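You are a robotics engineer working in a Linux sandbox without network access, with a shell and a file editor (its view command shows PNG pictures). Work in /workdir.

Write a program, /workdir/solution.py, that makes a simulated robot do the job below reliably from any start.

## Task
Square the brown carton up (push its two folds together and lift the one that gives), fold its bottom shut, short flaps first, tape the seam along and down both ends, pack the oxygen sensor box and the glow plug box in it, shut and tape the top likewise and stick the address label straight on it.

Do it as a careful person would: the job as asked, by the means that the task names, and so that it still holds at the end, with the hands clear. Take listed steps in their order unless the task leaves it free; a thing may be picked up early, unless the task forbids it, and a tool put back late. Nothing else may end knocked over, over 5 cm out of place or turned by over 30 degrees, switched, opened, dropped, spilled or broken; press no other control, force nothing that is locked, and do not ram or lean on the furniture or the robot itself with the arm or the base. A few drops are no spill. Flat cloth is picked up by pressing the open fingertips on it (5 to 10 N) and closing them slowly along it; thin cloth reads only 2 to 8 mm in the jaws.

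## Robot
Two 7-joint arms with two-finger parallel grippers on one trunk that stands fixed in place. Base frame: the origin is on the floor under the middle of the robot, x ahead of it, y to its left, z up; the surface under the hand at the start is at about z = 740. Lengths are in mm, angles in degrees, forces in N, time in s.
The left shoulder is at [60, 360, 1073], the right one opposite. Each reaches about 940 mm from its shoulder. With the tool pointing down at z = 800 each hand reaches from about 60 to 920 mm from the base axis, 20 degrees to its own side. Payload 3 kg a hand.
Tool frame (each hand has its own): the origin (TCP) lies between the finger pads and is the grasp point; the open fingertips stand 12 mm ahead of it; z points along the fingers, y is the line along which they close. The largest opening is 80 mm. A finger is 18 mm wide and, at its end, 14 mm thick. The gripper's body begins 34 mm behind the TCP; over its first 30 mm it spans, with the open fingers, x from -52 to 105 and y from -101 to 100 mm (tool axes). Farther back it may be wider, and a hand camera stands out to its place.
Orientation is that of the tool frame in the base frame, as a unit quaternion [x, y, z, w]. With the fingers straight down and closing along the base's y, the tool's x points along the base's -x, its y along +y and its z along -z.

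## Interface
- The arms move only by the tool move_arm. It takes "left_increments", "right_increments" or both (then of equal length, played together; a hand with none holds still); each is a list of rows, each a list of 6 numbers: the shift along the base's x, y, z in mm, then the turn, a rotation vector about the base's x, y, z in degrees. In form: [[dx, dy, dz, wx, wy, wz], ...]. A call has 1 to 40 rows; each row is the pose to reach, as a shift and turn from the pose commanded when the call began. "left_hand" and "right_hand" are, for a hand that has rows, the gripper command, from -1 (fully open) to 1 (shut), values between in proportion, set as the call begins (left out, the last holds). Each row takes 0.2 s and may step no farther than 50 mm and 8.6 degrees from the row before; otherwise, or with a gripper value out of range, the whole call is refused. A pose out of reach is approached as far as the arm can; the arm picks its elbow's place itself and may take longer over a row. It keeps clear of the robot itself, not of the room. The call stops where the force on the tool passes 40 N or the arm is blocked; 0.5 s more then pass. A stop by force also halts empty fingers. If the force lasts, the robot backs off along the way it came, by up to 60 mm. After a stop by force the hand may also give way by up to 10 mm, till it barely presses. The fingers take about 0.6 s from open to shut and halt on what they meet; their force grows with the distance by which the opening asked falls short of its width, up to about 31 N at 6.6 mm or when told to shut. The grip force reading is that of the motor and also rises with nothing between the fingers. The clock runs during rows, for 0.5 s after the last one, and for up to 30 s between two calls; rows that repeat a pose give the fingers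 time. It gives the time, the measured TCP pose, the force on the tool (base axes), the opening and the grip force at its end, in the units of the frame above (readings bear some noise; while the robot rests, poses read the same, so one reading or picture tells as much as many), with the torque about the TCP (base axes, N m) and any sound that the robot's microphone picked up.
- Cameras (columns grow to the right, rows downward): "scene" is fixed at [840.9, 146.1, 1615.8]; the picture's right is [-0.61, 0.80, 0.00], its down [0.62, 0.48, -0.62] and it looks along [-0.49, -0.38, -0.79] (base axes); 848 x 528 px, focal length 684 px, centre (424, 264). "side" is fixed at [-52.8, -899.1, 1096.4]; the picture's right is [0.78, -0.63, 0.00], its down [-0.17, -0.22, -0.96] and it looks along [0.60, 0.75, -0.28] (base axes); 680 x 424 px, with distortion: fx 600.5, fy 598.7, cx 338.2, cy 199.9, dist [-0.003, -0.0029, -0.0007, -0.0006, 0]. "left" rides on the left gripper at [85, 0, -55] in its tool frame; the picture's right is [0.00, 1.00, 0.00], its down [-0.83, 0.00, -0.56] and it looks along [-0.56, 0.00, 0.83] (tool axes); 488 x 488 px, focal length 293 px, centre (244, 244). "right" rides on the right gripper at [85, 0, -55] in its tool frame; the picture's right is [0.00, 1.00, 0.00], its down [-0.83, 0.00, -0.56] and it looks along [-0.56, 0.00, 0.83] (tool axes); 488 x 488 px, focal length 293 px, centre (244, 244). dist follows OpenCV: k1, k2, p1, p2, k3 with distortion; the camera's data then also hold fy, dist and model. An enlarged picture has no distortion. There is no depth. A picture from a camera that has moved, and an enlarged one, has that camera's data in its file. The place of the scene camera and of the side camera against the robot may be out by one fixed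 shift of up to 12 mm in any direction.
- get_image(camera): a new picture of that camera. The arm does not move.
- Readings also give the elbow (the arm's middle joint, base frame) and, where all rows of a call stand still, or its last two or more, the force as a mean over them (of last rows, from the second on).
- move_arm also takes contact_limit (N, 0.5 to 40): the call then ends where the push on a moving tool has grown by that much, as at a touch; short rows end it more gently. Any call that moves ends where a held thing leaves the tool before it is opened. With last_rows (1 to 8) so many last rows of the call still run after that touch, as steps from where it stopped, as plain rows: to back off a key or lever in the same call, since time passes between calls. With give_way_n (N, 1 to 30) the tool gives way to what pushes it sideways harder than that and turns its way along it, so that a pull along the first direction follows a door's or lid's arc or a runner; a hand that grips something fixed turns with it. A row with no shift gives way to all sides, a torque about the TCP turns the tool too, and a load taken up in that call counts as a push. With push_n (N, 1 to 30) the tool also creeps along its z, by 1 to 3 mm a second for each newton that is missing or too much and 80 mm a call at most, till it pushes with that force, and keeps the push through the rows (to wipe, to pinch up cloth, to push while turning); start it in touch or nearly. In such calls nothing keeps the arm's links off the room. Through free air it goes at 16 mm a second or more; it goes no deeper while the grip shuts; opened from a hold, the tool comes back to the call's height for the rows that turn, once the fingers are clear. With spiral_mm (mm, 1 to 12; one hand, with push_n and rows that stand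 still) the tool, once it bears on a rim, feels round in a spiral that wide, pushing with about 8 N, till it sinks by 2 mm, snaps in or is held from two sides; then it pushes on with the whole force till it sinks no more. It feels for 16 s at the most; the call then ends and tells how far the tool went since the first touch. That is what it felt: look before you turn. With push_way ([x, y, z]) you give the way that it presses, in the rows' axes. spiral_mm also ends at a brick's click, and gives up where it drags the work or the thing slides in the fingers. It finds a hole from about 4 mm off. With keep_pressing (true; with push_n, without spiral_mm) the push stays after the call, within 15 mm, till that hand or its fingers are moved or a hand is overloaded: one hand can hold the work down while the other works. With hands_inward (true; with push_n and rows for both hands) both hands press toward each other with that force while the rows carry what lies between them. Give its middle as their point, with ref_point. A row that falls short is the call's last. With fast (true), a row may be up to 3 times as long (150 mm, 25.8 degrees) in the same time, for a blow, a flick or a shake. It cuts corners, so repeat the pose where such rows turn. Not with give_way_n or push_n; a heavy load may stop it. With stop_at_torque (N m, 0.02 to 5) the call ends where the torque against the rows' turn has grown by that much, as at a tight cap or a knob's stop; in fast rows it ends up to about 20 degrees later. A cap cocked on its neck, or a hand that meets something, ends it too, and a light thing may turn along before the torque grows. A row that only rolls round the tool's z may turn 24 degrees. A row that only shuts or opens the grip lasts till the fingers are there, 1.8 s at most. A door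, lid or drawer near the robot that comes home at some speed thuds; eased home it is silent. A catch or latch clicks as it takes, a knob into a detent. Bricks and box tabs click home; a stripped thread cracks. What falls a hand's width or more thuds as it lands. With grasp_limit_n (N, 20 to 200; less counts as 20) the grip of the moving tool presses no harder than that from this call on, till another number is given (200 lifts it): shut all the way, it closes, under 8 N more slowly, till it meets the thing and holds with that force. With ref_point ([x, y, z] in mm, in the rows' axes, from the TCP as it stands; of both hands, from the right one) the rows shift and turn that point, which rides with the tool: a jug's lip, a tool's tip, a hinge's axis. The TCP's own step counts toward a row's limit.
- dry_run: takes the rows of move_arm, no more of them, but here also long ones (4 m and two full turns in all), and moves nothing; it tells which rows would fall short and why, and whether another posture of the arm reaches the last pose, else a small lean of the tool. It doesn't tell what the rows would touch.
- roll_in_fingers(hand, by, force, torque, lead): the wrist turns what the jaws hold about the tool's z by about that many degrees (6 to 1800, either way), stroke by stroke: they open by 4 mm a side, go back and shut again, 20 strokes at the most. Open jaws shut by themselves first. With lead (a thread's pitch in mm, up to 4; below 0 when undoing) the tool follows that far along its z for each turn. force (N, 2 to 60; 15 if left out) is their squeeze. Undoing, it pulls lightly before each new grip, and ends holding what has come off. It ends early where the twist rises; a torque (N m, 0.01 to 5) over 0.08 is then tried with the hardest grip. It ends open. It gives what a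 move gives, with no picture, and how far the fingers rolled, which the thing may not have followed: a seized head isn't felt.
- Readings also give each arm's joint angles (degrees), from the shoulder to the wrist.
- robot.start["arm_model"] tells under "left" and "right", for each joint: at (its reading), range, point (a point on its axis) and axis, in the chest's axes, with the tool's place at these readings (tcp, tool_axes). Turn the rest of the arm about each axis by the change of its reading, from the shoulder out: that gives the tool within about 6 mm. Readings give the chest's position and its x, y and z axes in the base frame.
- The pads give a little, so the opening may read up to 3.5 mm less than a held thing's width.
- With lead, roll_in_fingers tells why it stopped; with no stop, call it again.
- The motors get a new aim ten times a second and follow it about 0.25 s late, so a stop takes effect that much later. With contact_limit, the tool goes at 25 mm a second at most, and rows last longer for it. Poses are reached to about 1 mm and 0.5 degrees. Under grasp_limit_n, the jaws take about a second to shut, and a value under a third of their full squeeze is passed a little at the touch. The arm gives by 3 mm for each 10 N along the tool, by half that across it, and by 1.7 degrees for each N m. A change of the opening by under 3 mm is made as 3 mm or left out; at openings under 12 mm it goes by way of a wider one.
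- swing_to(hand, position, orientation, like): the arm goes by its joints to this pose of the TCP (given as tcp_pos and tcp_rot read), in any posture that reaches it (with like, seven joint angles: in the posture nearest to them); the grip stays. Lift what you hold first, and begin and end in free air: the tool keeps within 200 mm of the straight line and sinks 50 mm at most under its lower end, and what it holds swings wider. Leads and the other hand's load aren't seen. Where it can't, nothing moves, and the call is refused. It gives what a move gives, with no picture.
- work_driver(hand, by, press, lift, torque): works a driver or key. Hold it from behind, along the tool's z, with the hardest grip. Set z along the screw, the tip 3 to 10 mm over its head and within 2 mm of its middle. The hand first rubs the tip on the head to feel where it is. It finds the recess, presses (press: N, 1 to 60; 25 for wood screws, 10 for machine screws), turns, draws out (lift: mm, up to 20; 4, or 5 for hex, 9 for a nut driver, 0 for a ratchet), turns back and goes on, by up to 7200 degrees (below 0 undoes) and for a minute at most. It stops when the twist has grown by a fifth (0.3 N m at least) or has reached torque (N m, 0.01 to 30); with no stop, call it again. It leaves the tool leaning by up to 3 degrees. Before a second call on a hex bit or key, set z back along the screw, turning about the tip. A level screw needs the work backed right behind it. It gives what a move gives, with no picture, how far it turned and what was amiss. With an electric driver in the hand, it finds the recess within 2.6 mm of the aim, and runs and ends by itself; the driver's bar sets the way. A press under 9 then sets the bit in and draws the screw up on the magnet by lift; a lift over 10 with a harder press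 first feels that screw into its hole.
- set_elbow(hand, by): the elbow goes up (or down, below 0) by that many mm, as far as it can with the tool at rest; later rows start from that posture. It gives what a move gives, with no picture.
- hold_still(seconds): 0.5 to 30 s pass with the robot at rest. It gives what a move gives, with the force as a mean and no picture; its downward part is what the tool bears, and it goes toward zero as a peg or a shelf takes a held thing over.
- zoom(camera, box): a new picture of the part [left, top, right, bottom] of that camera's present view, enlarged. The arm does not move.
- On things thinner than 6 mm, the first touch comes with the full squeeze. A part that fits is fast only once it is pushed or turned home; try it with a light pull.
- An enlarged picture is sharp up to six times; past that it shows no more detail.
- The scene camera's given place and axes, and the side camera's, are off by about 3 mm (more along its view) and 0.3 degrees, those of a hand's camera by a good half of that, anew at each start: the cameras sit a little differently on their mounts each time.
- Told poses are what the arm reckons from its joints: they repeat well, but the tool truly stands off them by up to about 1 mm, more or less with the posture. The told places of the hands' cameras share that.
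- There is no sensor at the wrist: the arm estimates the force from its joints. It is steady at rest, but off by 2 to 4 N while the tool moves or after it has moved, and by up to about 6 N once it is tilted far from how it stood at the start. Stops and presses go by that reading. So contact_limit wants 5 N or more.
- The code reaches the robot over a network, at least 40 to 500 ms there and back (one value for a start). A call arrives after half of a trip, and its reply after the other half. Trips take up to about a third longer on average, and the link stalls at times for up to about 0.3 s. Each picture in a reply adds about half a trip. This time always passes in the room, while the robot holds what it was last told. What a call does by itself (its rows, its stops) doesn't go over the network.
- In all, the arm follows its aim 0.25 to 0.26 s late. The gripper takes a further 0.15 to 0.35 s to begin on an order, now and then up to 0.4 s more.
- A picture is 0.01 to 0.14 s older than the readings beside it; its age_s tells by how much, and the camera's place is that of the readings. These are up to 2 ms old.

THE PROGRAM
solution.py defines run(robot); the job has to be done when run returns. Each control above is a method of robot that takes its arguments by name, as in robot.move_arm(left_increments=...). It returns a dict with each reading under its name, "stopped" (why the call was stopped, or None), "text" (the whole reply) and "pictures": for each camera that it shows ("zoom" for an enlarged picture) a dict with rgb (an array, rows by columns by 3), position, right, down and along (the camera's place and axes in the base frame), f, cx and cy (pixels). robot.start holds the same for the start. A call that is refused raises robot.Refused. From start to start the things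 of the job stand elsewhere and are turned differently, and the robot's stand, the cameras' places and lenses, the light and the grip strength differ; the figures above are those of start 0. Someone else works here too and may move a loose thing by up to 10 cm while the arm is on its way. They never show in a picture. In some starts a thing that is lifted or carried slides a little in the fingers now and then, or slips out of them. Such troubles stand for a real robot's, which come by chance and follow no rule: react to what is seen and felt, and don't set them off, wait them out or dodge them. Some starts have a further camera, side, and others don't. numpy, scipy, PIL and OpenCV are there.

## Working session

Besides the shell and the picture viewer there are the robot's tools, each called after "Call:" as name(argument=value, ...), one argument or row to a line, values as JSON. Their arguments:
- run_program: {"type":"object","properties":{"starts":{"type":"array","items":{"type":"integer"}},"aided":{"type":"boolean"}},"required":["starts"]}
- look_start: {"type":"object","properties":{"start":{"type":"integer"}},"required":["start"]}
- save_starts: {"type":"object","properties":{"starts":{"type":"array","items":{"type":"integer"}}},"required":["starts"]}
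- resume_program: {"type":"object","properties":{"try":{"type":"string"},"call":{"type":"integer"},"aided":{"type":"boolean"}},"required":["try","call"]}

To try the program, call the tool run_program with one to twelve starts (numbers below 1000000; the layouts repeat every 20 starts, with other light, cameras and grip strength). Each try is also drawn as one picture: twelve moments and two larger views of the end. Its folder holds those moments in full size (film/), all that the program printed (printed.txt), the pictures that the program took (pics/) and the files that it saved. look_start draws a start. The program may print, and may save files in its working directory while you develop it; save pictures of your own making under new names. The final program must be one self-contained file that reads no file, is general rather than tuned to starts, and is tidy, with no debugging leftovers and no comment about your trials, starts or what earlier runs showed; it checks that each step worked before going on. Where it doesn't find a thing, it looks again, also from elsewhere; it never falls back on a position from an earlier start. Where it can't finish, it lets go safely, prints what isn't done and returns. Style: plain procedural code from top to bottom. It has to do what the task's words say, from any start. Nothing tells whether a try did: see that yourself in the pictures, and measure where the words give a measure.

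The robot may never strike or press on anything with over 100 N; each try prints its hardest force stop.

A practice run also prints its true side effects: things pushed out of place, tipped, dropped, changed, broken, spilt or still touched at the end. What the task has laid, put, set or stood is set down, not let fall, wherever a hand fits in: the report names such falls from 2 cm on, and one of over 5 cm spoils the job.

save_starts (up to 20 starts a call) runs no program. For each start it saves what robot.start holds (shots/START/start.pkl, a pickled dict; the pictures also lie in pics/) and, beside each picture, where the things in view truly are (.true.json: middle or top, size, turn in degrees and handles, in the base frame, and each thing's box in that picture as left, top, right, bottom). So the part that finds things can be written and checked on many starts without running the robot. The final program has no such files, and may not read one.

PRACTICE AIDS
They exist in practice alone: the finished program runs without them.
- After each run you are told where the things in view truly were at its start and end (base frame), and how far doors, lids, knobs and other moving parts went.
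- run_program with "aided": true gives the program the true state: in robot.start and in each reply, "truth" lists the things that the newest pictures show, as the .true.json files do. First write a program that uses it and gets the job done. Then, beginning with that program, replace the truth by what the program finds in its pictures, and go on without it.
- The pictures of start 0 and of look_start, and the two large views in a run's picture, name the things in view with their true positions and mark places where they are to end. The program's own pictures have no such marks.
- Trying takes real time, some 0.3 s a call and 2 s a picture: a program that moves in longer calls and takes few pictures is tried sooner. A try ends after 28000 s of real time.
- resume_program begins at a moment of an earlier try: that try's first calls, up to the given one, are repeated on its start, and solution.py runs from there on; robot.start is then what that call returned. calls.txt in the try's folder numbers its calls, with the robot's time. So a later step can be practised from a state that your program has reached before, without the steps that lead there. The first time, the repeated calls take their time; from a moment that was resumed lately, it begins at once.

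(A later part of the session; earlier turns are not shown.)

```bash
cd /workdir; cat dev/x_down.py; tail -30 solution.py; wc -l src/*.py
```

```text
def dump(k):
    b = {k: v for k, v in bot.items() if k != 'robot'}; b['reply'] = {k: v for k, v in b['reply'].items() if k not in ('pictures', 'truth')}
    pickle.dump((b, world, DEV['calls']), open('state%d.pkl' % k, 'wb')); log('DUMP', k, 'call', DEV['calls'])
_stroke = stroke
def stroke(frame, paths, rows=slice(None), **o):
    if len(paths.get('right', ())) == 5 and list(paths) == ['right'] and bot['right', 'busy']:
        world['x'] = frame, np.linalg.solve(gun_at(*taping()['down'][1][0]), paths['right'][0]); dump(99)
        down(taping()['down'][1]); raise SystemError('end')
    return _stroke(frame, paths, rows, **o)
def report(frame, tag):
    t = DEV['truth']; g = t.get('red tape gun', {}); c = t.get('brown carton', {}); R = frame[:3, :3]
    hand = np.linalg.solve(frame, measured('right')) @ np.linalg.inv(GUN_GRIP)
    log('X', tag, 'gun', (np.array(g.get('centre', (0, 0, 0))) - frame[:3, 3]) @ R, 'by hand', hand[:3, 3], 'tilt', g.get('tilt'), 'fresh', 'red tape gun' in DEV['fresh'],
        'wall', (np.array(c['centre']) - frame[:3, 3]) @ R, c['yaw'], c['tilt'], 'F', reading('right', 'force') @ R, 'L', reading('left', 'force') @ R, 'rip' in bot['reply']['text'], 'snap' in bot['reply']['text'])
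def down(keys):
    frame, slip = world['x']
    call('get_image', camera='scene'); log(DEV['truth'].get('red tape gun'))
    for i, (a, b) in enumerate(zip([taping()['third part'][1][-1]] + keys, keys)):
        n = 1 if i < 3 else 4
        for k in range(1, n + 1):
            key = np.add(a, np.subtract(b, a) * k / n)
            move({'right': frame @ gun_at(*key) @ slip}, speed=25); report(frame, key)
        if i > 2:
            for cam in ('scene', 'side'):
                if cam in bot['robot'].start['pictures'] or cam == 'scene':
                    try: zoom_at(cam, apply(frame, np.array([[-135, 0, 50.]]))[0], 200, 'z%d%s' % (i, cam))
                    except Exception as e: log(repr(e)[:80])
            call('get_image', camera='scene')
        t = rehearse(at([frame], paths), seeds=40, **how)[1]['right'][:, 0]; log('note model', t[[0, 8, 20, -9, -6]].round().astype(int).tolist())
    _take_up(frame, paths, **how)
def dump(k):
    b = {k: v for k, v in bot.items() if k != 'robot'}; b['reply'] = {k: v for k, v in b['reply'].items() if k not in ('pictures', 'truth')}
    pickle.dump((b, world, DEV['calls']), open('state%d.pkl' % k, 'wb')); log('DUMP', k, 'call', DEV['calls'])
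_stroke = stroke
def stroke(frame, paths, rows=slice(None), **o):
    if len(paths.get('right', ())) == 5 and list(paths) == ['right'] and bot['right', 'busy']:
        world['x'] = frame, np.linalg.solve(gun_at(*taping()['down'][1][0]), paths['right'][0]); dump(99)
        down(taping()['down'][1]); raise SystemError('end')
    return _stroke(frame, paths, rows, **o)
def report(frame, tag):
    t = DEV['truth']; g = t.get('red tape gun', {}); c = t.get('brown carton', {}); R = frame[:3, :3]
    hand = np.linalg.solve(frame, measured('right')) @ np.linalg.inv(GUN_GRIP)
    log('X', tag, 'gun', (np.array(g.get('centre', (0, 0, 0))) - frame[:3, 3]) @ R, 'by hand', hand[:3, 3], 'tilt', g.get('tilt'), 'fresh', 'red tape gun' in DEV['fresh'],
        'wall', (np.array(c['centre']) - frame[:3, 3]) @ R, c['yaw'], c['tilt'], 'F', reading('right', 'force') @ R, 'L', reading('left', 'force') @ R, 'rip' in bot['reply']['text'], 'snap' in bot['reply']['text'])
def down(keys):
    frame, slip = world['x']
    call('get_image', camera='scene'); log(DEV['truth'].get('red tape gun'))
    for i, (a, b) in enumerate(zip([taping()['third part'][1][-1]] + keys, keys)):
        n = 1 if i < 3 else 4
        for k in range(1, n + 1):
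            key = np.add(a, np.subtract(b, a) * k / n)
            move({'right': frame @ gun_at(*key) @ slip}, speed=25); report(frame, key)
        if i > 2:
            for cam in ('scene', 'side'):
                if cam in bot['robot'].start['pictures'] or cam == 'scene':
                    try: zoom_at(cam, apply(frame, np.array([[-135, 0, 50.]]))[0], 200, 'z%d%s' % (i, cam))
                    except Exception as e: log(repr(e)[:80])
            call('get_image', camera='scene')
  169 src/1_core.py
  234 src/2_arms.py
  296 src/3_strokes.py
  444 src/4_vision.py
  639 src/5_steps.py
 1782 total
```

Call:
resume_program(
  try="106_start37",
  call=148,
  aided=true,
)

```text
start 37: the program ran to its end; ended at 421 s after 14 calls; force stops 0; side effects: none; picture: runs/107_start37/film.png
truly, at the start (base frame, mm): oxygen sensor box middle [486.0, 51.0, 760.0], turned 7.0 degrees; brown carton inside top [483.0, -169.0, 828.0], turned -64.0 degrees; glow plug box middle [563.0, 216.0, 757.0], turned -93.0 degrees; address label middle [696.0, 103.0, 815.0], turned -75.0 degrees; brown carton back wall middle [598.0, -301.0, 752.0], turned to 178.0 degrees (shut 90.0, open 0.0); brown carton back bottom flap middle [514.0, -343.0, 752.0], turned to 0.0 degrees (shut 90.0, open 0.0); brown carton right wall middle [614.0, -333.0, 745.0], turned to 2.0 degrees (shut 90.0, open 0.0); brown carton right bottom flap middle [533.0, -372.0, 745.0], turned to -0.0 degrees (shut 90.0, open 0.0); brown carton back top flap middle [683.0, -260.0, 752.0], turned to 0.0 degrees (shut 90.0, open 0.0); brown carton right top flap middle [695.0, -293.0, 745.0], turned to -0.0 degrees (shut 90.0, open 0.0); label feeder middle [721.0, 110.0, 777.0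], turned -75.0 degrees; brown carton front bottom flap middle [439.0, -190.0, 742.0], turned to 0.0 degrees (shut 90.0, open 0.0); brown carton left wall middle [508.0, -117.0, 749.0], turned to 2.0 degrees (shut 90.0, open 0.0); brown carton left bottom flap middle [427.0, -157.0, 749.0], turned to 0.0 degrees (shut 90.0, open 0.0); brown carton front top flap middle [607.0, -107.0, 742.0], turned to 0.0 degrees (shut 90.0, open 0.0); brown carton left top flap middle [588.0, -77.0, 749.0], turned to 0.0 degrees (shut 90.0, open 0.0)
truly, at the end (base frame, mm): brown carton middle [454.0, -68.0, 876.0], turned -149.0 degrees; oxygen sensor box middle [537.0, 53.0, 760.0], turned 11.0 degrees; brown carton inside top [499.0, -143.0, 921.0], turned -149.0 degrees; glow plug box middle [563.0, 216.0, 757.0], turned -93.0 degrees; address label middle [696.0, 103.0, 815.0], turned -75.0 degrees; red tape gun middle [615.0, -622.0, 769.0], turned -8.0 degrees; brown carton front bottom flap middle [472.0, -97.0, 954.0], turned to 52.0 degrees (shut 90.0, open 0.0); brown carton back top flap middle [542.0, -217.0, 783.0], turned to 1.2 degrees (shut 90.0, open 0.0); brown carton back wall middle [543.0, -218.0, 876.0], turned to 90.3 degrees (shut 90.0, open 0.0); brown carton back bottom flap middle [525.0, -188.0, 953.0], turned to 52.6 degrees (shut 90.0, open 0.0); brown carton left bottom flap middle [566.0, -102.0, 918.0], turned to 97.1 degrees (shut 90.0, open 0.0)
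truly, parts that move: brown carton back wall turns from 90 (shut) to 0 (open) degrees: 178 at the start, 45 to 178 on the way, 90.3 at the end; brown carton back bottom flap turns from 90 (shut) to 0 (open) degrees: 0 at the start, -11.8 to 90.4 on the way, 52.6 at the end; brown carton right wall turns from 90 (shut) to 0 (open) degrees: 2 at the start, 2 to 135 on the way, 89.7 at the end; brown carton right bottom flap turns from 90 (shut) to 0 (open) degrees: -0 at the start, -0 to 172 on the way, 97.6 at the end; brown carton back top flap turns from 90 (shut) to 0 (open) degrees: 0 at the start, 0 to 1.5 on the way, 1.2 at the end; brown carton right top flap turns from 90 (shut) to 0 (open) degrees: -0 at the start, -0 to -0 on the way, 0 at the end; brown carton front bottom flap turns from 90 (shut) to 0 (open) degrees: 0 at the start, -11.5 to 89.5 on the way, 52 at the end; brown carton left wall turns from 90 (shut) to 0 (open) degrees: 2 at the start, 2 to 135 on the way, 89.7 at the end
FAILED 6 tape the bottom Trouble('the tape gun has been moved')
```

```bash
cd /workdir; cat src/1_core.py src/2_arms.py
```

```text
"""Erect, tape, pack, shut and label a carton with two arms.

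Poses are 4 x 4 matrices in the base frame (mm). Each two-handed stroke is laid out in the
carton's own frame; a model of the arms then picks the place on the table where it fits.
"""
import itertools

import cv2
import numpy as np
from scipy.optimize import minimize
from scipy.spatial.transform import Rotation

X, Y, Z = np.eye(3)
HANDS = ('left', 'right')
SIDE = {'left': 1, 'right': -1}
TABLE = 740.0
GIVE = 0.28       # mm by which an arm yields to each newton

bot = {}      # the robot, its last reply, the poses commanded and what the hands hold
world = {}    # where things were last seen


class Trouble(Exception):
    """A step did not go as it should."""


# ------------------------------------------------------------------ geometry
def sin(degrees):
    return np.sin(np.radians(degrees))


def cos(degrees):
    return np.cos(np.radians(degrees))


def unit(v):
    return np.asarray(v, float) / np.linalg.norm(v)


def shift(v):
    T = np.eye(4)
    T[:3, 3] = v
    return T


def turn(axis, degrees):
    T = np.eye(4)
    T[:3, :3] = Rotation.from_rotvec(np.radians(degrees) * np.asarray(axis, float)).as_matrix()
    return T


def place(x, y, azimuth, height=0.0):
    return shift((x, y, TABLE + height)) @ turn(Z, azimuth)


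def tool(at, fingers, camera):
    """The tool pose at a point, with the fingers one way and the camera's side toward another."""
    T = shift(at)
    T[:3, 2] = unit(fingers)
    T[:3, 1] = unit(np.cross(fingers, camera))
    T[:3, 0] = np.cross(T[:3, 1], T[:3, 2])
    return T


def raised(T, by):
    return shift(Z * by) @ T


def azimuth(T):
    return np.degrees(np.arctan2(T[..., 1, 0], T[..., 0, 0]))


def apply(T, points):
    return points @ np.swapaxes(T[..., :3, :3], -1, -2) + T[..., None, :3, 3]


def twist(a, b):
    """The turn from pose a to pose b, as a rotation vector in degrees."""
    return np.degrees(Rotation.from_matrix(b[..., :3, :3] @ np.swapaxes(a[..., :3, :3], -1, -2)).as_rotvec())


def apart(a, b):
    return np.linalg.norm(a[:3, 3] - b[:3, 3]) + 2 * np.linalg.norm(twist(a, b))


def blend(a, b, part):
    T = np.array(a)
    T[..., :3, :3] = Rotation.from_rotvec(np.radians(twist(a, b)) * part).as_matrix() @ a[..., :3, :3]
    T[..., :3, 3] += (b[..., :3, 3] - a[..., :3, 3]) * part
    return T


def filled(path, step, swivel):
    """The path with poses put in between; each of its entries is a stack of poses."""
    rows = [path[0]]
    for a, b in zip(path, path[1:]):
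        way = np.linalg.norm(b[..., :3, 3] - a[..., :3, 3], axis=-1).max()
        count = int(np.ceil(max(1, way / step, np.linalg.norm(twist(a, b), axis=-1).max() / swivel)))
        rows += [blend(a, b, k / count) for k in range(1, count + 1)]
    return rows


# ------------------------------------------------------------------ moving
def call(control, **arguments):
    reply = getattr(bot['robot'], control)(**arguments)
    if 'left_tcp_pos' in reply:
        bot['reply'] = reply
    return reply


def reading(hand, name):
    return np.array(bot['reply'][hand + '_' + name], float)


def measured(hand):
    T = shift(reading(hand, 'tcp_pos'))
    T[:3, :3] = Rotation.from_quat(reading(hand, 'tcp_rot')).as_matrix()
    return T


def move(paths, speed=50.0, swivel=25.0, opening=None, **options):
    """Take the hands through their poses together, at no more than speed mm/s and swivel degrees/s."""
    hands = list(paths)
    keys = np.stack([[bot[h], *np.reshape(paths[h], (-1, 4, 4))] for h in hands], axis=1)
    rows = filled(keys, speed / 5, swivel / 5)[1:]
    size = min(40, int(850 / swivel))
    for first in range(0, len(rows), size):
        part = np.array(rows[first:first + size])
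        for i, h in enumerate(hands):
            options[h + '_increments'] = np.hstack([part[:, i, :3, 3] - bot[h][:3, 3], twist(bot[h], part[:, i])]).round(3).tolist()
            if opening is not None:
                options[h + '_hand'] = 1 - opening / 40
        reply = call('move_arm', **options)
        short = 'out of reach' in reply['text']
        for i, h in enumerate(hands):
            bot[h] = measured(h) if reply['stopped'] or short or 'push_n' in options else part[-1, i]
            if 'push_n' in options and not reply['stopped']:
                bot[h][:3, 3] += np.array(options.get('push_way', bot[h][:3, 2])) * options['push_n'] * GIVE
        if reply['stopped'] and 'as much as was asked' in reply['stopped']:
            return True
        if reply['stopped'] or short:
            raise Trouble(reply['stopped'] or 'a pose was out of reach')
    return False


def stroke(frame, paths, rows=slice(None), **options):
    """Play some of the poses of a stroke that is laid out in a frame."""
    return move({h: frame @ np.array(p)[rows] for h, p in paths.items()}, **options)


def feel_way(frame, paths, rows, limit=12, **options):
    """Play poses where nothing should be in the way."""
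    if stroke(frame, paths, rows, contact_limit=limit, **options):
        raise Trouble('a hand met something in its way')


def nudge(hands, way, **options):
    return move({h: shift(way) @ bot[h] for h in hands}, **options)


def jaws(hands, opening, **options):
    move({h: [bot[h]] * 4 for h in hands}, opening=opening, **options)


def close_on(hands, name, thinnest, thickest, force=200):
    jaws(hands, 0, grasp_limit_n=force)
    jaws(hands, 0)
    if not all(thinnest < reading(h, 'opening') < thickest for h in hands):
        raise Trouble('%s is not between the fingers' % name)


# ------------------------------------------------------------------ a model of the arms
# Balls (x, y, z, radius) that cover a hand in its tool frame; the first four are its fingers.
HAND = np.array([(0, y, z, r) for y, z, r in ((-27, 2, 10), (27, 2, 10), (-33, -20, 12), (33, -20, 12))]
                + [(0, y, -52, 18) for y in range(-84, 85, 24)] + [(0, y, -76, 25) for y in range(-76, 77, 38)]
                + [(-39, 0, -60, 15), (-39, 0, -72, 15), (100, 0, -67, 19), (65, 0, -80, 14), (0, 0, -135, 48),
                   (15, 68, -132, 27), (15, -68, -132, 27), (0, 0, -195, 52), (0, 0, -235, 54)], float)
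NO_LOAD = np.zeros((0, 4))
USUAL_JOINTS = np.array([0, 0, 0, 120, 0, 60, -45.0])
REST = np.array([-20, -20, 0, 120, 0, 80, -20.0])


def load_arms(start):
    chest, axes = np.array(start['chest position']), np.array(start['chest axes']).T
    for h in HANDS:
        model = start['arm_model'][h]
        axis = np.array([unit(axes @ a) for a in model['axis']])
        tip = shift(chest + axes @ model['tcp'])
        tip[:3, :3] = Rotation.from_matrix(axes @ np.array(model['tool_axes']).T).as_matrix()
        bot[h, 'arm'] = dict(at=np.array(model['at']), range=np.array(model['range']).T, axis=axis, tip=tip,
                             point=np.array(model['point']) @ axes.T + chest, cross=np.array([np.cross(np.eye(3), a) for a in axis]))


def forward(hand, joints):
    """Tool poses, joint points and joint axes for rows of joint angles."""
    arm = bot[hand, 'arm']
    angle = (joints - arm['at'])[..., None, None]
    turns = np.eye(3) + sin(angle) * arm['cross'] + (1 - cos(angle)) * (arm['cross'] @ arm['cross'])
    T = np.tile(np.eye(4), (len(joints), 1, 1))
    points, axes = np.zeros((2, len(joints), 7, 3))
    for i in range(7):
        points[:, i], axes[:, i] = T[:, :3, :3] @ arm['point'][i] + T[:, :3, 3], T[:, :3, :3] @ arm['axis'][i]
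        T[:, :3, :3] = T[:, :3, :3] @ turns[:, i]
        T[:, :3, 3] = points[:, i] - T[:, :3, :3] @ arm['point'][i]
    return T @ arm['tip'], points, axes


def inverse(hand, joints, goals, rounds):
    """The least joint motion toward the goals, and by how many mm they are still missed."""
    low, high = bot[hand, 'arm']['range']
    for i in range(rounds + 1):
        T, points, axes = forward(hand, joints)
        M = goals[:, :3, :3] @ np.swapaxes(T[:, :3, :3], 1, 2)
        spin = (M - np.swapaxes(M, 1, 2))[:, [2, 0, 1], [1, 2, 0]] / 2
        size = np.linalg.norm(spin, axis=1) + 1e-9
        spin *= (np.arctan2(size, (np.trace(M, axis1=1, axis2=2) - 1) / 2) / size)[:, None]
        error = np.hstack([(goals[:, :3, 3] - T[:, :3, 3]) / 1000, spin])
        if i == rounds:
            return joints, np.linalg.norm(error * [1000, 1000, 1000, 200, 200, 200], axis=1)
        J = np.concatenate([np.cross(axes, T[:, None, :3, 3] - points) / 1000, axes], axis=2)
        for _ in range(2):
            change = np.degrees(J @ np.linalg.solve(np.swapaxes(J, 1, 2) @ J + 1e-5 * np.eye(6), error[..., None]))[..., 0]
            J = J * ~((joints <= low) & (change < 0) | (joints >= high) & (change > 0))[..., None]
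        change *= np.minimum(1, 30 / (np.abs(change).max(axis=1, keepdims=True) + 1e-9))
        joints = np.clip(joints + change, low, high)


def balls(hand, joints, load=NO_LOAD):
    """Balls that cover hand, load and arm (the six last are its fixed stand), for joint angles of any shape."""
    T, P, A = forward(hand, joints.reshape(-1, 7))
    ahead = A[:, 4] * np.sign(np.sum(A[:, 4] * (P[:, 4] - P[:, 3]), axis=1, keepdims=True))
    links = [(P[:, 4] - ahead * d - A[:, 5] * s * SIDE[hand], r) for d, s, r in
             ((0, 0, 58), (0, 70, 58), (65, 90, 34), (120, 82, 32), (175, 50, 48), (230, 0, 60), (310, 0, 60))]
    links += [(P[:, 3] + A[:, 3] * s, 62) for s in (-55, 55)] + [(P[:, 0] + (P[:, 2] - P[:, 0]) * t, 62) for t in (0.85, 0.6)]
    links += [(P[:, 0] + (P[:, 2] - P[:, 0]) * 0.35, 62)] + [(P[:, 1] + A[:, 1] * s, 62) for s in (-92, 92)]
    links += [(P[:, 0] - Z * d, r) for d, r in ((0, 62), (95, 64), (200, 75))]
    held = np.vstack([HAND, load])
    middles = np.concatenate([apply(T, held[:, :3]), np.stack([c for c, r in links], axis=1)], axis=1)
    radii = np.r_[held[:, 3], [r for c, r in links]]
    return middles.reshape(*joints.shape[:-1], -1, 3), radii


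def gap(a, b):
    """The least distance between two sets of balls."""
    square = (a[0] ** 2).sum(-1)[..., :, None] + (b[0] ** 2).sum(-1)[..., None, :] - 2 * a[0] @ np.swapaxes(b[0], -1, -2)
    return (np.sqrt(np.maximum(square, 0)) - a[1][:, None] - b[1]).min(axis=(-1, -2))


def clearance(middles, radii, ignore=()):
    """The least distance of balls from the things that stand on the table."""
    least = np.full(middles.shape[:-2], 1000.0)
    for name, blocks in world['blocks'].items():
        for T, half in blocks if name not in ignore else ():
            out = np.abs((middles - T[:3, 3]) @ T[:3, :3]) - half
            distance = np.linalg.norm(np.maximum(out, 0), axis=-1) + np.minimum(out.max(axis=-1), 0)
            least = np.minimum(least, (distance - radii).min(axis=-1))
    return least


def lack(have, want):
    """A cost that is nil where there is as much room as wanted, and 10 where there is none."""
    return 10 * (np.maximum(want - have, 0) / want) ** 2


def other(hand):
    return HANDS[1 - HANDS.index(hand)]


def arm_now(hand):
    return balls(hand, reading(hand, 'joint angles'), bot[hand, 'load'])


def follow(hand, rows, seeds, ignore=('carton',), load=NO_LOAD, beside=None):
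    """For each column of rows of tool poses: the cost of the best posture that follows it, and its joint angles."""
    count = rows.shape[1]
    spread = np.random.default_rng(bot['failures']).uniform(-1, 1, (seeds, 7)) * [50, 20, 50, 20, 110, 30, 0]
    spread[:2] = 0
    spread[:, 6] = np.resize([-75, 75], seeds)
    joints = np.tile(USUAL_JOINTS + spread, (count, 1))
    joints[:, 0] += np.repeat(np.degrees(np.arctan2(360 - rows[0, :, 1, 3] * SIDE[hand], rows[0, :, 0, 3])), seeds)
    goals = np.repeat(rows, seeds, axis=1)
    joints, miss = inverse(hand, joints, goals[0], 18)
    track = [joints]
    for goal in goals[1:]:
        joints, missed = inverse(hand, joints, goal, 3)
        miss = np.maximum(miss, missed)
        track.append(joints)
    track = np.array(track)
    low, high = bot[hand, 'arm']['range']
    cost = 10 * np.maximum(miss - 1, 0) + lack(np.minimum(track - low, high - track).min(axis=(0, 2)), 10)
    cost += np.maximum(np.abs(np.diff(track, axis=0, prepend=track[:1])).max(axis=(0, 2)) - 25, 0) / 2
    cost += np.abs(track[..., [0, 2]]).max(axis=(0, 2)) / 100
    alive = np.flatnonzero(cost < 100)
    if len(alive):
        stand, rooms = arm_now(other(hand)), []
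        for i, joints in enumerate(track[:, alive]):
            middles, radii = balls(hand, joints, load)
            moving, height = (middles[:, :-6], radii[:-6]), middles[..., 2] - radii - TABLE
            rooms.append([lack(clearance(*moving, ignore), 15), lack(height[:, 4:len(HAND)].min(axis=1), 15),
                          lack(height[:, -17:-8].min(axis=1), 50), lack(gap(moving, (stand[0][-6:], stand[1][-6:])) - 15, 35),
                          lack(gap((middles[:, :-15], radii[:-15]), (middles[:, -6:], radii[-6:])) - 8, 18)])
            if beside is not None:
                rooms[-1].append(lack(gap(moving, (beside[0][i, alive // seeds], beside[1])) + (5 if i else -12), 20))
        cost[alive] += np.max(rooms, axis=0).sum(axis=0)
    best = np.arange(count) * seeds + cost.reshape(count, seeds).argmin(axis=1)
    return cost[best], track[:, best]


def rehearse(paths, seeds=4, loads={}, **options):
    """The cost of playing paths together, and the joint angles. A path's entries are poses or stacks of alternatives.

    Each arm in turn picks its posture beside that of the other."""
    hands = list(paths)
    keys = np.concatenate([np.reshape(paths[h], (len(paths[h]), -1, 4, 4)) for h in hands], axis=1)
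    rows = np.split(np.array(filled(keys, 70, 16)), len(hands), axis=1)
    costs, tracks, beside = {}, {}, None
    for h, own in list(zip(hands, rows)) * len(hands):
        costs[h], tracks[h] = follow(h, own, seeds, load=loads.get(h, NO_LOAD), beside=beside, **options)
        beside = balls(h, tracks[h], loads.get(h, NO_LOAD))
    return sum(costs.values()), tracks


def at(frames, paths):
    """A stroke put into each of several frames."""
    return {h: np.asarray(frames) @ np.array(p)[:, None] for h, p in paths.items()}


def efforts(options, lay_out, **how):
    """The cost of the stroke that each of several options gives."""
    strokes = [lay_out(option) for option in options]
    return rehearse({h: np.stack([s[h] for s in strokes], axis=1) for h in strokes[0]}, **how)[0]


def easiest(options, lay_out, **how):
    return options[int(np.argmin(efforts(options, lay_out, **how)))]


# ------------------------------------------------------------------ going from one stroke to the next
def swing(hand, joints, halvings=2):
    """Go to a posture by the joints; a swing that is refused as a whole is tried in halves."""
    T = forward(hand, joints[None])[0][0]
    try:
        reply = call('swing_to', hand=hand, position=T[:3, 3].tolist(), like=joints.tolist(),
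                     orientation=Rotation.from_matrix(T[:3, :3]).as_quat().tolist())
    except bot['robot'].Refused:
        if not halvings:
            raise
        swing(hand, (reading(hand, 'joint angles') + joints) / 2, halvings - 1)
        return swing(hand, joints, halvings - 1)
    bot[hand] = measured(hand)
    if reply['stopped']:
        raise Trouble(reply['stopped'])


def room_on_way(legs):
    """The least room that swings by the joints, one after the other, leave to the things and the other arm."""
    now = {h: reading(h, 'joint angles') for h in HANDS}
    least = []
    for hand, joints in legs:
        middles, radii = balls(hand, np.linspace(now[hand], joints, 20), bot[hand, 'load'])
        moving = middles[:, :-6], radii[:-6]
        room = np.minimum(clearance(*moving), gap(moving, balls(other(hand), now[other(hand)], bot[other(hand), 'load'])) + 20)
        least.append(np.minimum(room, (moving[0][..., 2] - moving[1]).min(axis=1) - TABLE)[1:].min())
        now[hand] = joints
    return min(least)


def travel(goals):
    """Swing the arms to postures, directly where there is room, else by way of their rest."""
    direct = [[(h, goals[h]) for h in order] for order in itertools.permutations(goals)]
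    detours = [[(h, REST) for h in first] + legs
               for first in (['left'], ['right'], HANDS, HANDS[::-1]) for legs in direct]
    routes = [legs for legs in direct + detours if all(h in goals or not bot[h, 'busy'] for h, joints in legs)]
    refusal = None
    for attempt in range(4):
        legs = routes.pop(int(np.argmax([min(room_on_way(legs), 35) for legs in routes])))
        try:
            for hand, joints in legs:
                if np.abs(joints - reading(hand, 'joint angles')).max() > 1:
                    swing(hand, joints)
            return
        except bot['robot'].Refused as error:
            refusal = error
            if not routes:
                break
    raise Trouble('no way for the arm: %s' % refusal)


def rest(*hands):
    travel({h: REST for h in hands})


def take_up(frame, paths, **how):
    """Bring the hands to the start of a stroke, in postures that can play all of it."""
    cost, tracks = rehearse(at([frame], paths), seeds=40, **how)
    if cost[0] > 60:
        raise Trouble('the arms have no room for this')
    goals = {h: track[0, 0] for h, track in tracks.items()}
    for h in HANDS:
        if h not in goals and not bot[h, 'busy'] and gap(balls(other(h), tracks[other(h)]), arm_now(h)).min() < 60:
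            goals[h] = REST
    travel(goals)
    stroke(frame, paths, slice(1), speed=100)
```

```bash
cd /workdir; cat src/3_strokes.py
```

```text
# ------------------------------------------------------------------ the carton and the strokes that work it
# The carton's frame lies in the middle of its walls, x along the seam and z toward the end that is worked on.
BOARD = 3.5
LENGTH, WIDTH, FLAP = 240.0, 170.0, 86.0
HALF = np.array([LENGTH / 2 + BOARD, WIDTH / 2 + BOARD, 52.3])     # outside, when shut
SHORT_HINGE = np.array([(LENGTH + BOARD) / 2, 0, 46.0])
LONG_HINGE = np.array([0, (WIDTH + BOARD) / 2, 50.0])
RIM = 137.0                                                       # the height of open flaps
OPEN = np.array([HALF[0], HALF[1], RIM])
TIP, PAD = 12.0, 14.0                                             # a finger's reach past the TCP and its thickness

# The tape gun's frame lies in the middle of its outline, x toward the nose and z along the roll's axle.
ROLLER, ROLLER_RADIUS = np.array([141.5, -50.5, 0]), 12.0
ROLL, ROLL_RADIUS = np.array([36.0, 9.0, 0]), 53.5
GUN_RESTS = {'plate down': shift(Z * 29), 'plate up': shift(Z * 27) @ turn(Y, -3) @ turn(X, 180),
             'on its roll': shift(Z * 50) @ turn(Y, -21) @ turn(X, -90), 'on its back': shift(Z * 45) @ turn(Y, 7) @ turn(X, 90)}
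GUN = np.array([(x, -16.5, 0, 16) for x in range(-115, -20, 25)] + [(36 + 26 * cos(a), 9 + 26 * sin(a), 0, 33) for a in range(0, 360, 60)]
               + [(-140, -16.5, 0, 30), (105, -35, -10, 24), (141.5, -50.5, 14, 13), (141.5, -50.5, -14, 13)], float)
GUN_GRIP = shift((-39, -16.5, 2)) @ turn(Y, -17) @ tool((0, 0, 0), -Z, -X)      # the hand leans toward the end of the handle
GUN_PICK = GUN_RESTS['plate down'] @ GUN_GRIP
GUN_LOAD = np.column_stack([apply(np.linalg.inv(GUN_GRIP), GUN[:, :3]), GUN[:, 3]])

# A box's frame lies under its middle, x along it.
BOX_PLAY = 6.0                                                    # between its sides and the open fingers
BOX_ROOM = np.array([(0, y, 0) for y in (-100, 0, 100)], float)   # the span of the hand that takes it
BOX_LOAD = np.array([(x, 0, 11, 30) for x in (-22, 7, 37, 66)], float)

LABEL_LENGTH, LABEL_WIDTH, FEEDER_HEIGHT = 114.0, 76.0, 75.0
LABEL_OFFSET = -26.0                                              # from the middle of the feeder to that of the label
LABEL_PLACE = np.array([0, -41, HALF[2]])                         # on one long flap
LABEL_LOAD = np.array([(x, 0, z, 24) for x in (-18, 18) for z in (30, 65, 95)], float)


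def corners(low, high):
    return np.array(list(itertools.product(*zip(low, high))), float)


def paired(rows):
    """Paths for both hands from rows of (left, right) poses."""
    return dict(zip(HANDS, map(list, zip(*rows))))


def pressing(middle, spot, camera):
    """The fingertips of both hands come down on a face, on either side of its middle."""
    return {h: [tool(middle + np.multiply(spot, SIDE[h]) + Z * (up + TIP), -Z, camera * SIDE[h]) for up in (170, 50, 9, 5)] for h in HANDS}


def flat_press():
    """A lying carton's frame is under the wall that stays down, x toward the left fold."""
    return pressing((-WIDTH / 2, 0, 2 * BOARD), (115, 0, 0), X)


def shut_press(height):
    return pressing(Z * (height + HALF[2]), (80, 66, 0), Y)


def drift(angle):
    """How far the carton is pushed to the right as it opens, which keeps its left wall off the left hand."""
    return np.interp(angle, [15, 55, 90], [0, 30, 100])


def fold_poses(angle, squeeze):
    """Fingers at the two folds of a carton opened by an angle.

    The left wall rises against the back of the left hand; at last the right hand leans over till its back lies on the top."""
    fold = LENGTH / 2 - drift(angle)
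    left = turn(Y, np.interp(angle, [60, 100], [0, 18])) @ tool((0, 0, TIP), -Z, X)
    left = raised(left, 2 - apply(left, np.array([[9, 0, TIP]]))[0, 2])
    back = apply(left, np.array([(-9, 0, TIP), (-52, 0, -46), (-52, 0, -81)]))
    wall = (np.maximum(back[:, 2] - BOARD, 0) * -cos(angle) + BOARD) / sin(angle)
    reach = max(BOARD * sin(angle) - back[0, 0], *(wall - back[:, 0])[1:])
    lean = np.interp(angle, [25, 70, 100], [0, 30, 48])
    out, down = np.array([-cos(lean), 0, sin(lean)]), np.array([-sin(lean), 0, -cos(lean)])
    corner = np.array([fold - LENGTH - WIDTH * cos(angle), 0, BOARD + WIDTH * sin(angle)])
    skin = BOARD * max(sin(angle - lean), sin(lean)) - squeeze
    return shift(X * (fold + reach - squeeze)) @ left, tool(corner + down * (7.4 - TIP) + out * (skin + 9), down, out)


def squaring(angle=2, squeeze=10.0):
    """Down beside the folds, squeeze, and lift the right fold until the walls stand."""
    angles = [angle] + [a for a in (5, 8, 14, *range(20, 101, 10)) if a > angle + 2]
    rows = [[raised(T, z) for T in fold_poses(angle, -7)] for z in (200, 70, 0)]
    return paired(rows + [fold_poses(a, np.interp(a, [8, 20, 40], [squeeze, 3, 0.7])) for a in angles])


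def overbending():
    """Board springs back, so the walls are pushed on well past square and eased back."""
    there = [fold_poses(a, 0.7)[1] for a in (100, 109, 118, 127, 135)]
    back = [shift(X * (drift(a) - drift(90))) @ fold_poses(a, -2.5)[1] for a in (130, 120, 110, 100, 90, 80)]
    return {'right': there + back + [shift(way) @ back[-1] for way in ((-30, 0, 50), (-50, 0, 150))]}


def trimming(angle):
    """Fingertips on the top of the lying carton draw it over the wall below."""
    top = WIDTH + 2 * BOARD + TIP
    return {'right': [tool((x, 0, top + up), -Z, -X) for x, up in ((-40, 120), (-40, 25), (-40, -1.5), (WIDTH * cos(angle) - 40, -1.5),
                                                                   (WIDTH * cos(angle) - 40, 25), (-40, 120))]}


def tips_on_walls(axis, spot, camera, clear):
    """Flat fingertips on two opposite walls, or that far clear of them."""
    return [tool(spot + axis * side * (HALF @ axis + TIP + clear), -axis * side, camera) for side in (1, -1)]


def carried(start, end, lift, outline, count=6):
    """Frames from start to end that keep the lowest corner of the outline just over the table."""
    frames = [blend(start, end, part) for part in np.linspace(0, 1, count)]
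    floor = apply(start, outline)[:, 2].min()
    return [raised(T, floor + lift - apply(T, outline)[:, 2].min()) for T in frames] + [end]


def rolling(start, end, axis, spot, camera, outline):
    """Squeeze two walls between the fingertips, roll the carton from start to end in the air and let go."""
    def hold(frame, clear, up=0):
        return [raised(frame @ T, up) for T in tips_on_walls(axis, spot, camera, clear)]
    rows = [hold(start, 35, 200), hold(start, 20), hold(start, 4), hold(start, -3.5)]
    rows += [hold(frame, -3.5) for frame in carried(start, end, 12, outline)]
    return paired(rows + [hold(end, 8), hold(end, 15, 70), hold(end, 40, 220)])


def standing_up(start, end):
    """From lying on a long wall to standing bottom up."""
    lying = start @ shift(Z * HALF[1]) @ turn(X, -90)
    return rolling(lying, end @ shift(Z * RIM), X, np.array([0, -55, 10]), Z - Y, corners(-OPEN, OPEN))


def on_end(frame):
    return frame @ shift(Z * HALF[0]) @ turn(Y, 90)


def turning_on_end(start, end):
    """From standing bottom up to standing on a short wall, the open top toward the robot."""
    return rolling(start @ shift(Z * RIM), on_end(end), Y, np.array([-45, 0, 0]), Z - X, corners(-OPEN, HALF))


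def carrying(start, end, flap, offset, spread, skew=0.0, bent=(0, 0)):
    """Pinch the two long flaps, carry the carton from start to end, squaring it on the way, and bend the flaps outward."""
    def hold(frame, up=0, bends=(0, 0), askew=0.0):
        poses = []
        for s, side in ((1, flap), (-1, -flap)):
            hinge = LONG_HINGE * (1, side, 1) + (s * offset + side * LONG_HINGE[1] * sin(askew), 0, up)
            poses.append(frame @ shift(hinge) @ turn(X, side * bends[side < 0]) @ tool(Z * (FLAP - 13), -Z, X * s * offset))
        return poses
    rows = [hold(start, up, np.clip(bent, -20, 20).tolist(), skew) for up in (120, 45, 0)]
    rows += [hold(frame, 10) for frame in (start, blend(start, end, 0.5), end)] + [hold(end)]
    rows += [hold(end, 0, (bend, bend)) for bend in (-16, -32, -12)] if spread else []
    return paired(rows + [hold(end, 120, (-12 * spread,) * 2)])


def pinching(spread=False):
    return carrying(np.eye(4), np.eye(4), 1, 80, spread)


def flap_point(hinge, outward, angle, radius):
    """A point on the outer face of a flap that is folded in by an angle."""
    return hinge + (Z * cos(angle) - outward * sin(angle)) * radius + (outward * cos(angle) + Z * sin(angle)) * BOARD / 2


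def short_flap_folding(camera):
    """One finger of each open hand takes a short flap far past flat, so that it springs back to flat."""
    def poses(angle, radius, up=0):
        reach = 40 + (PAD if angle <= 90 else 0)
        return [tool(flap_point(SHORT_HINGE * (s, 1, 1), X * s, angle, radius) + (reach * s, -33 * camera, TIP + up), -Z, Y * camera)
                for s in (1, -1)]
    rows = [poses(-14, 62, 140), poses(-14, 62, 45)] + [poses(a, 62) for a in (-14, 0, 15, 30, 45, 60, 75, 90)]
    rows += [poses(a, r) for a, r in ((105, 46), (120, 42), (135, 39), (150, 38), (177, 38), (140, 40), (115, 40), (91, 40))]
    return paired(rows + [poses(91, 40, 40), poses(91, 40, 200)])


def long_flap_folding():
    def poses(angle, up=0):
        lean = np.interp(angle, [0, 90], [8, 25])
        both = []
        for s in (1, -1):
            T = tool((0, 0, 0), -Z * cos(lean) - Y * s * sin(lean), Y * s)
            face = Y * s * cos(angle) + Z * sin(angle)
            edges = apply(T, np.array([(-9, 0, TIP), (9, 0, TIP)]))
            point = flap_point(LONG_HINGE * (1, s, 1), Y * s, angle, 56) + (25 * s, 0, up)
            both.append(shift(point - edges[0] + face * max(0, (edges[0] - edges[1]) @ face)) @ T)
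        return both
    rows = [poses(-32, 140), poses(-32, 55)] + [poses(a) for a in (-32, -15, 0, 15, 30, 45, 60, 75, 95, 70, 50, 30)]
    return paired(rows + [poses(10, 130)])


def gun_at(x, height, lean):
    """The hand that holds the gun with its roller over the seam at x, the handle leaning the way it goes, toward -x."""
    return shift((x, 0, HALF[2] + height)) @ tool((0, 0, 0), -Y, X * sin(lean) - Z * cos(lean)) @ shift(-ROLLER) @ GUN_GRIP


def holding(x, height, y=0.0, camera=180.0):
    """The fingertips on both long flaps."""
    return tool((x, y, HALF[2] + TIP + height), -Z, (cos(camera), sin(camera), 0))


def taping():
    """The legs of laying the tape up one end, along the seam and down the other, as (left hand's keys, gun's keys).

    The left hand holds the carton ahead of the gun, makes way for it and then holds behind it.
    The gun yields in the fingers, so its way lies well inside the walls."""
    return {'start': ([(-90, 85)], [(165, 130, 0)]),
            'astride': ([(-90, 25)], []),
            'hold': ([(-90, -6)], []),
            'to wall': ([], [(148, -47, 0)]),
            'up': ([], [(126, -47, 0), (114, -7, 0), (127, 7, 0), (119, 17, 0), (117, 17, 0)]),
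            'on top': ([], [(117, 9.5, 0)]),
            'first part': ([], [(76, 9.5, -3), (35, 9.5, -6)]),
            'make way': ([(-90, 45), (-90, 90, 220, 110)], []),
            'second part': ([], [(5, 9, 2), (-25, 8.5, 13), (-55, 8, 25)]),
            'come back': ([(70, 90, 220, 40), (70, 20, 50, 40)], []),
            'hold again': ([(70, -6, 50, 40)], []),
            'third part': ([], [(-88, 8, 27), (-119, 8.5, 30)]),
            'down': ([], [(-132, 12, 44), (-140, 5, 58), (-139, -5, 64), (-127, -8, 75), (-125, -35, 75)]),
            'cut': ([], [(-125, -37, 40)]),
            'leave': ([(70, 30, 50, 40), (70, 110, 70, 40)], [(-165, -30, 40), (-165, 70, 30)])}


def taping_paths():
    rows = [[None, None]]
    for holds, guns in taping().values():
        for hold, gun in itertools.zip_longest(holds, guns):
            rows.append([holding(*hold) if hold else rows[-1][0], gun_at(*gun) if gun else rows[-1][1]])
    return dict(reversed(paired(rows[1:]).items()))


RIGHTING_LEANS = 25, 32, 40


def righting(lean):
    """The left hand pinches the upper flap of the carton that stands on a short wall, and tips it onto its bottom."""
    start, end = on_end(np.eye(4)), shift((50, 0, HALF[2])) @ turn(Y, 180)
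    grip = tool((-SHORT_HINGE[0], 55 - lean, -128), Z * cos(lean) - Y * sin(lean), Y)
    off = [grip @ shift((0, 0, -back)) for back in (40, 70)]
    tipping = [T @ grip for T in carried(start, end, 0, corners(-OPEN, HALF), 10)[:-1]]
    return {'left': [raised(start @ off[1], 170), start @ off[1], start @ off[0]] + tipping + [end @ off[0], raised(end @ off[1], 70)]}


def picking(grip, hand):
    return {hand: [raised(grip, z) for z in (230, 70, 0)]}


def toppling(rest):
    """The fingers push the top of the roll, which tips a gun that stands on edge onto its plate."""
    roll, axle = apply(GUN_RESTS[rest], ROLL), GUN_RESTS[rest][:3, 2]
    return {'right': [tool(roll + axle * side + Z * up, -Z, axle) for side, up in ((65, 260), (65, 130), (65, 45), (-28, 45), (-28, 200))]}


def turning_over(goal):
    """Lifted by the end of its handle in a light grip, a gun that lies plate up swivels between the pads until it hangs.

    It is swung past the plumb line, stood on its nose and laid down on its plate at the goal."""
    def grip(x, z, lean):
        return shift((x, 16.5, z)) @ turn(Y, lean) @ tool((0, 0, 0), -Z, -X)
    lifting = [grip(x, z, -17) for x, z in ((-135, 260), (-135, 100), (-135, 28), (-115, 130), (-55, 230), (20, 330))]
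    arc = [grip(-145 + 280 * cos(a), 29 + 280 * sin(a), min(45, a)) for a in (55, 40, 25, 12, 3, 0)]
    laying = [grip(-20, 330, lean) for lean in (-17, 45)] + arc + [raised(arc[-1], 200)]
    return {'right': lifting + [goal @ turn(Z, 180) @ T for T in laying]}


def box_grip(end=0, x=-22, roll=0):
    return turn(Z, end) @ shift((x, 0, 31 + abs(roll) / 6)) @ turn(X, roll) @ tool((0, 0, 0), -Z, X)


def packing(floor, camera=1, hand='left'):
    """A box goes in across the seam, into the middle, where the short flaps miss it. The hand only just fits between the long walls."""
    return picking(shift((0, -7 * camera, floor - HALF[2])) @ turn(Z, 90 * camera) @ box_grip(), hand)


def pitched(point, pitch):
    return tool(point, X * cos(pitch) - Z * sin(pitch), Y)


def peeling():
    """Scoop up the end of the label that sticks out of the feeder, and draw it off."""
    end = np.array([LABEL_OFFSET - LABEL_LENGTH / 2, 0, FEEDER_HEIGHT])
    points = (-50, 0, 180), (-40, 0, 70), (-30, 0, 0), (2, 0, 0), (8, 0, 12), (9, 0, 22), (3, 0, 45), (-25, 0, 110), (-50, 0, 180)
    return {'right': [pitched(end + p, 47) for p in points]}


def labelling():
    """The free end goes down first, then the middle; the left hand holds the carton while the fingers peel off."""
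    def back(pitch):
        return Z * sin(pitch) - X * cos(pitch)
    far = LABEL_PLACE + X * LABEL_LENGTH / 2
    rows = [pitched(far + back(rest) * 76 + back(pitch) * 33 + Z * up, pitch) for pitch, rest, up in
            ((47, 57, 120), (47, 57, 25), (47, 57, 15), (47, 50, -1), (50, 35, -1), (55, 20, -1), (62, 0, 1))]
    rows += [shift(way) @ rows[-1] for way in ((-12, 0, -6), (-50, 0, -6), (-60, 0, 130))]
    steady = [tool((95, 62, HALF[2] + TIP + up), -Z, Y) for up in [150, 20] + [-2] * 7 + [150]]
    return {'right': rows, 'left': steady}


def smoothing():
    """The fingertips press the label down, from the end that was laid first."""
    ways = [(44, 90)] + [(x, up) for x in (44, 22, 0, -22, -44) for up in (8, -3, 8)] + [(-44, 130)]
    return {'right': [tool(LABEL_PLACE + (x, 0, TIP + up), -Z, -X) for x, up in ways]}
```

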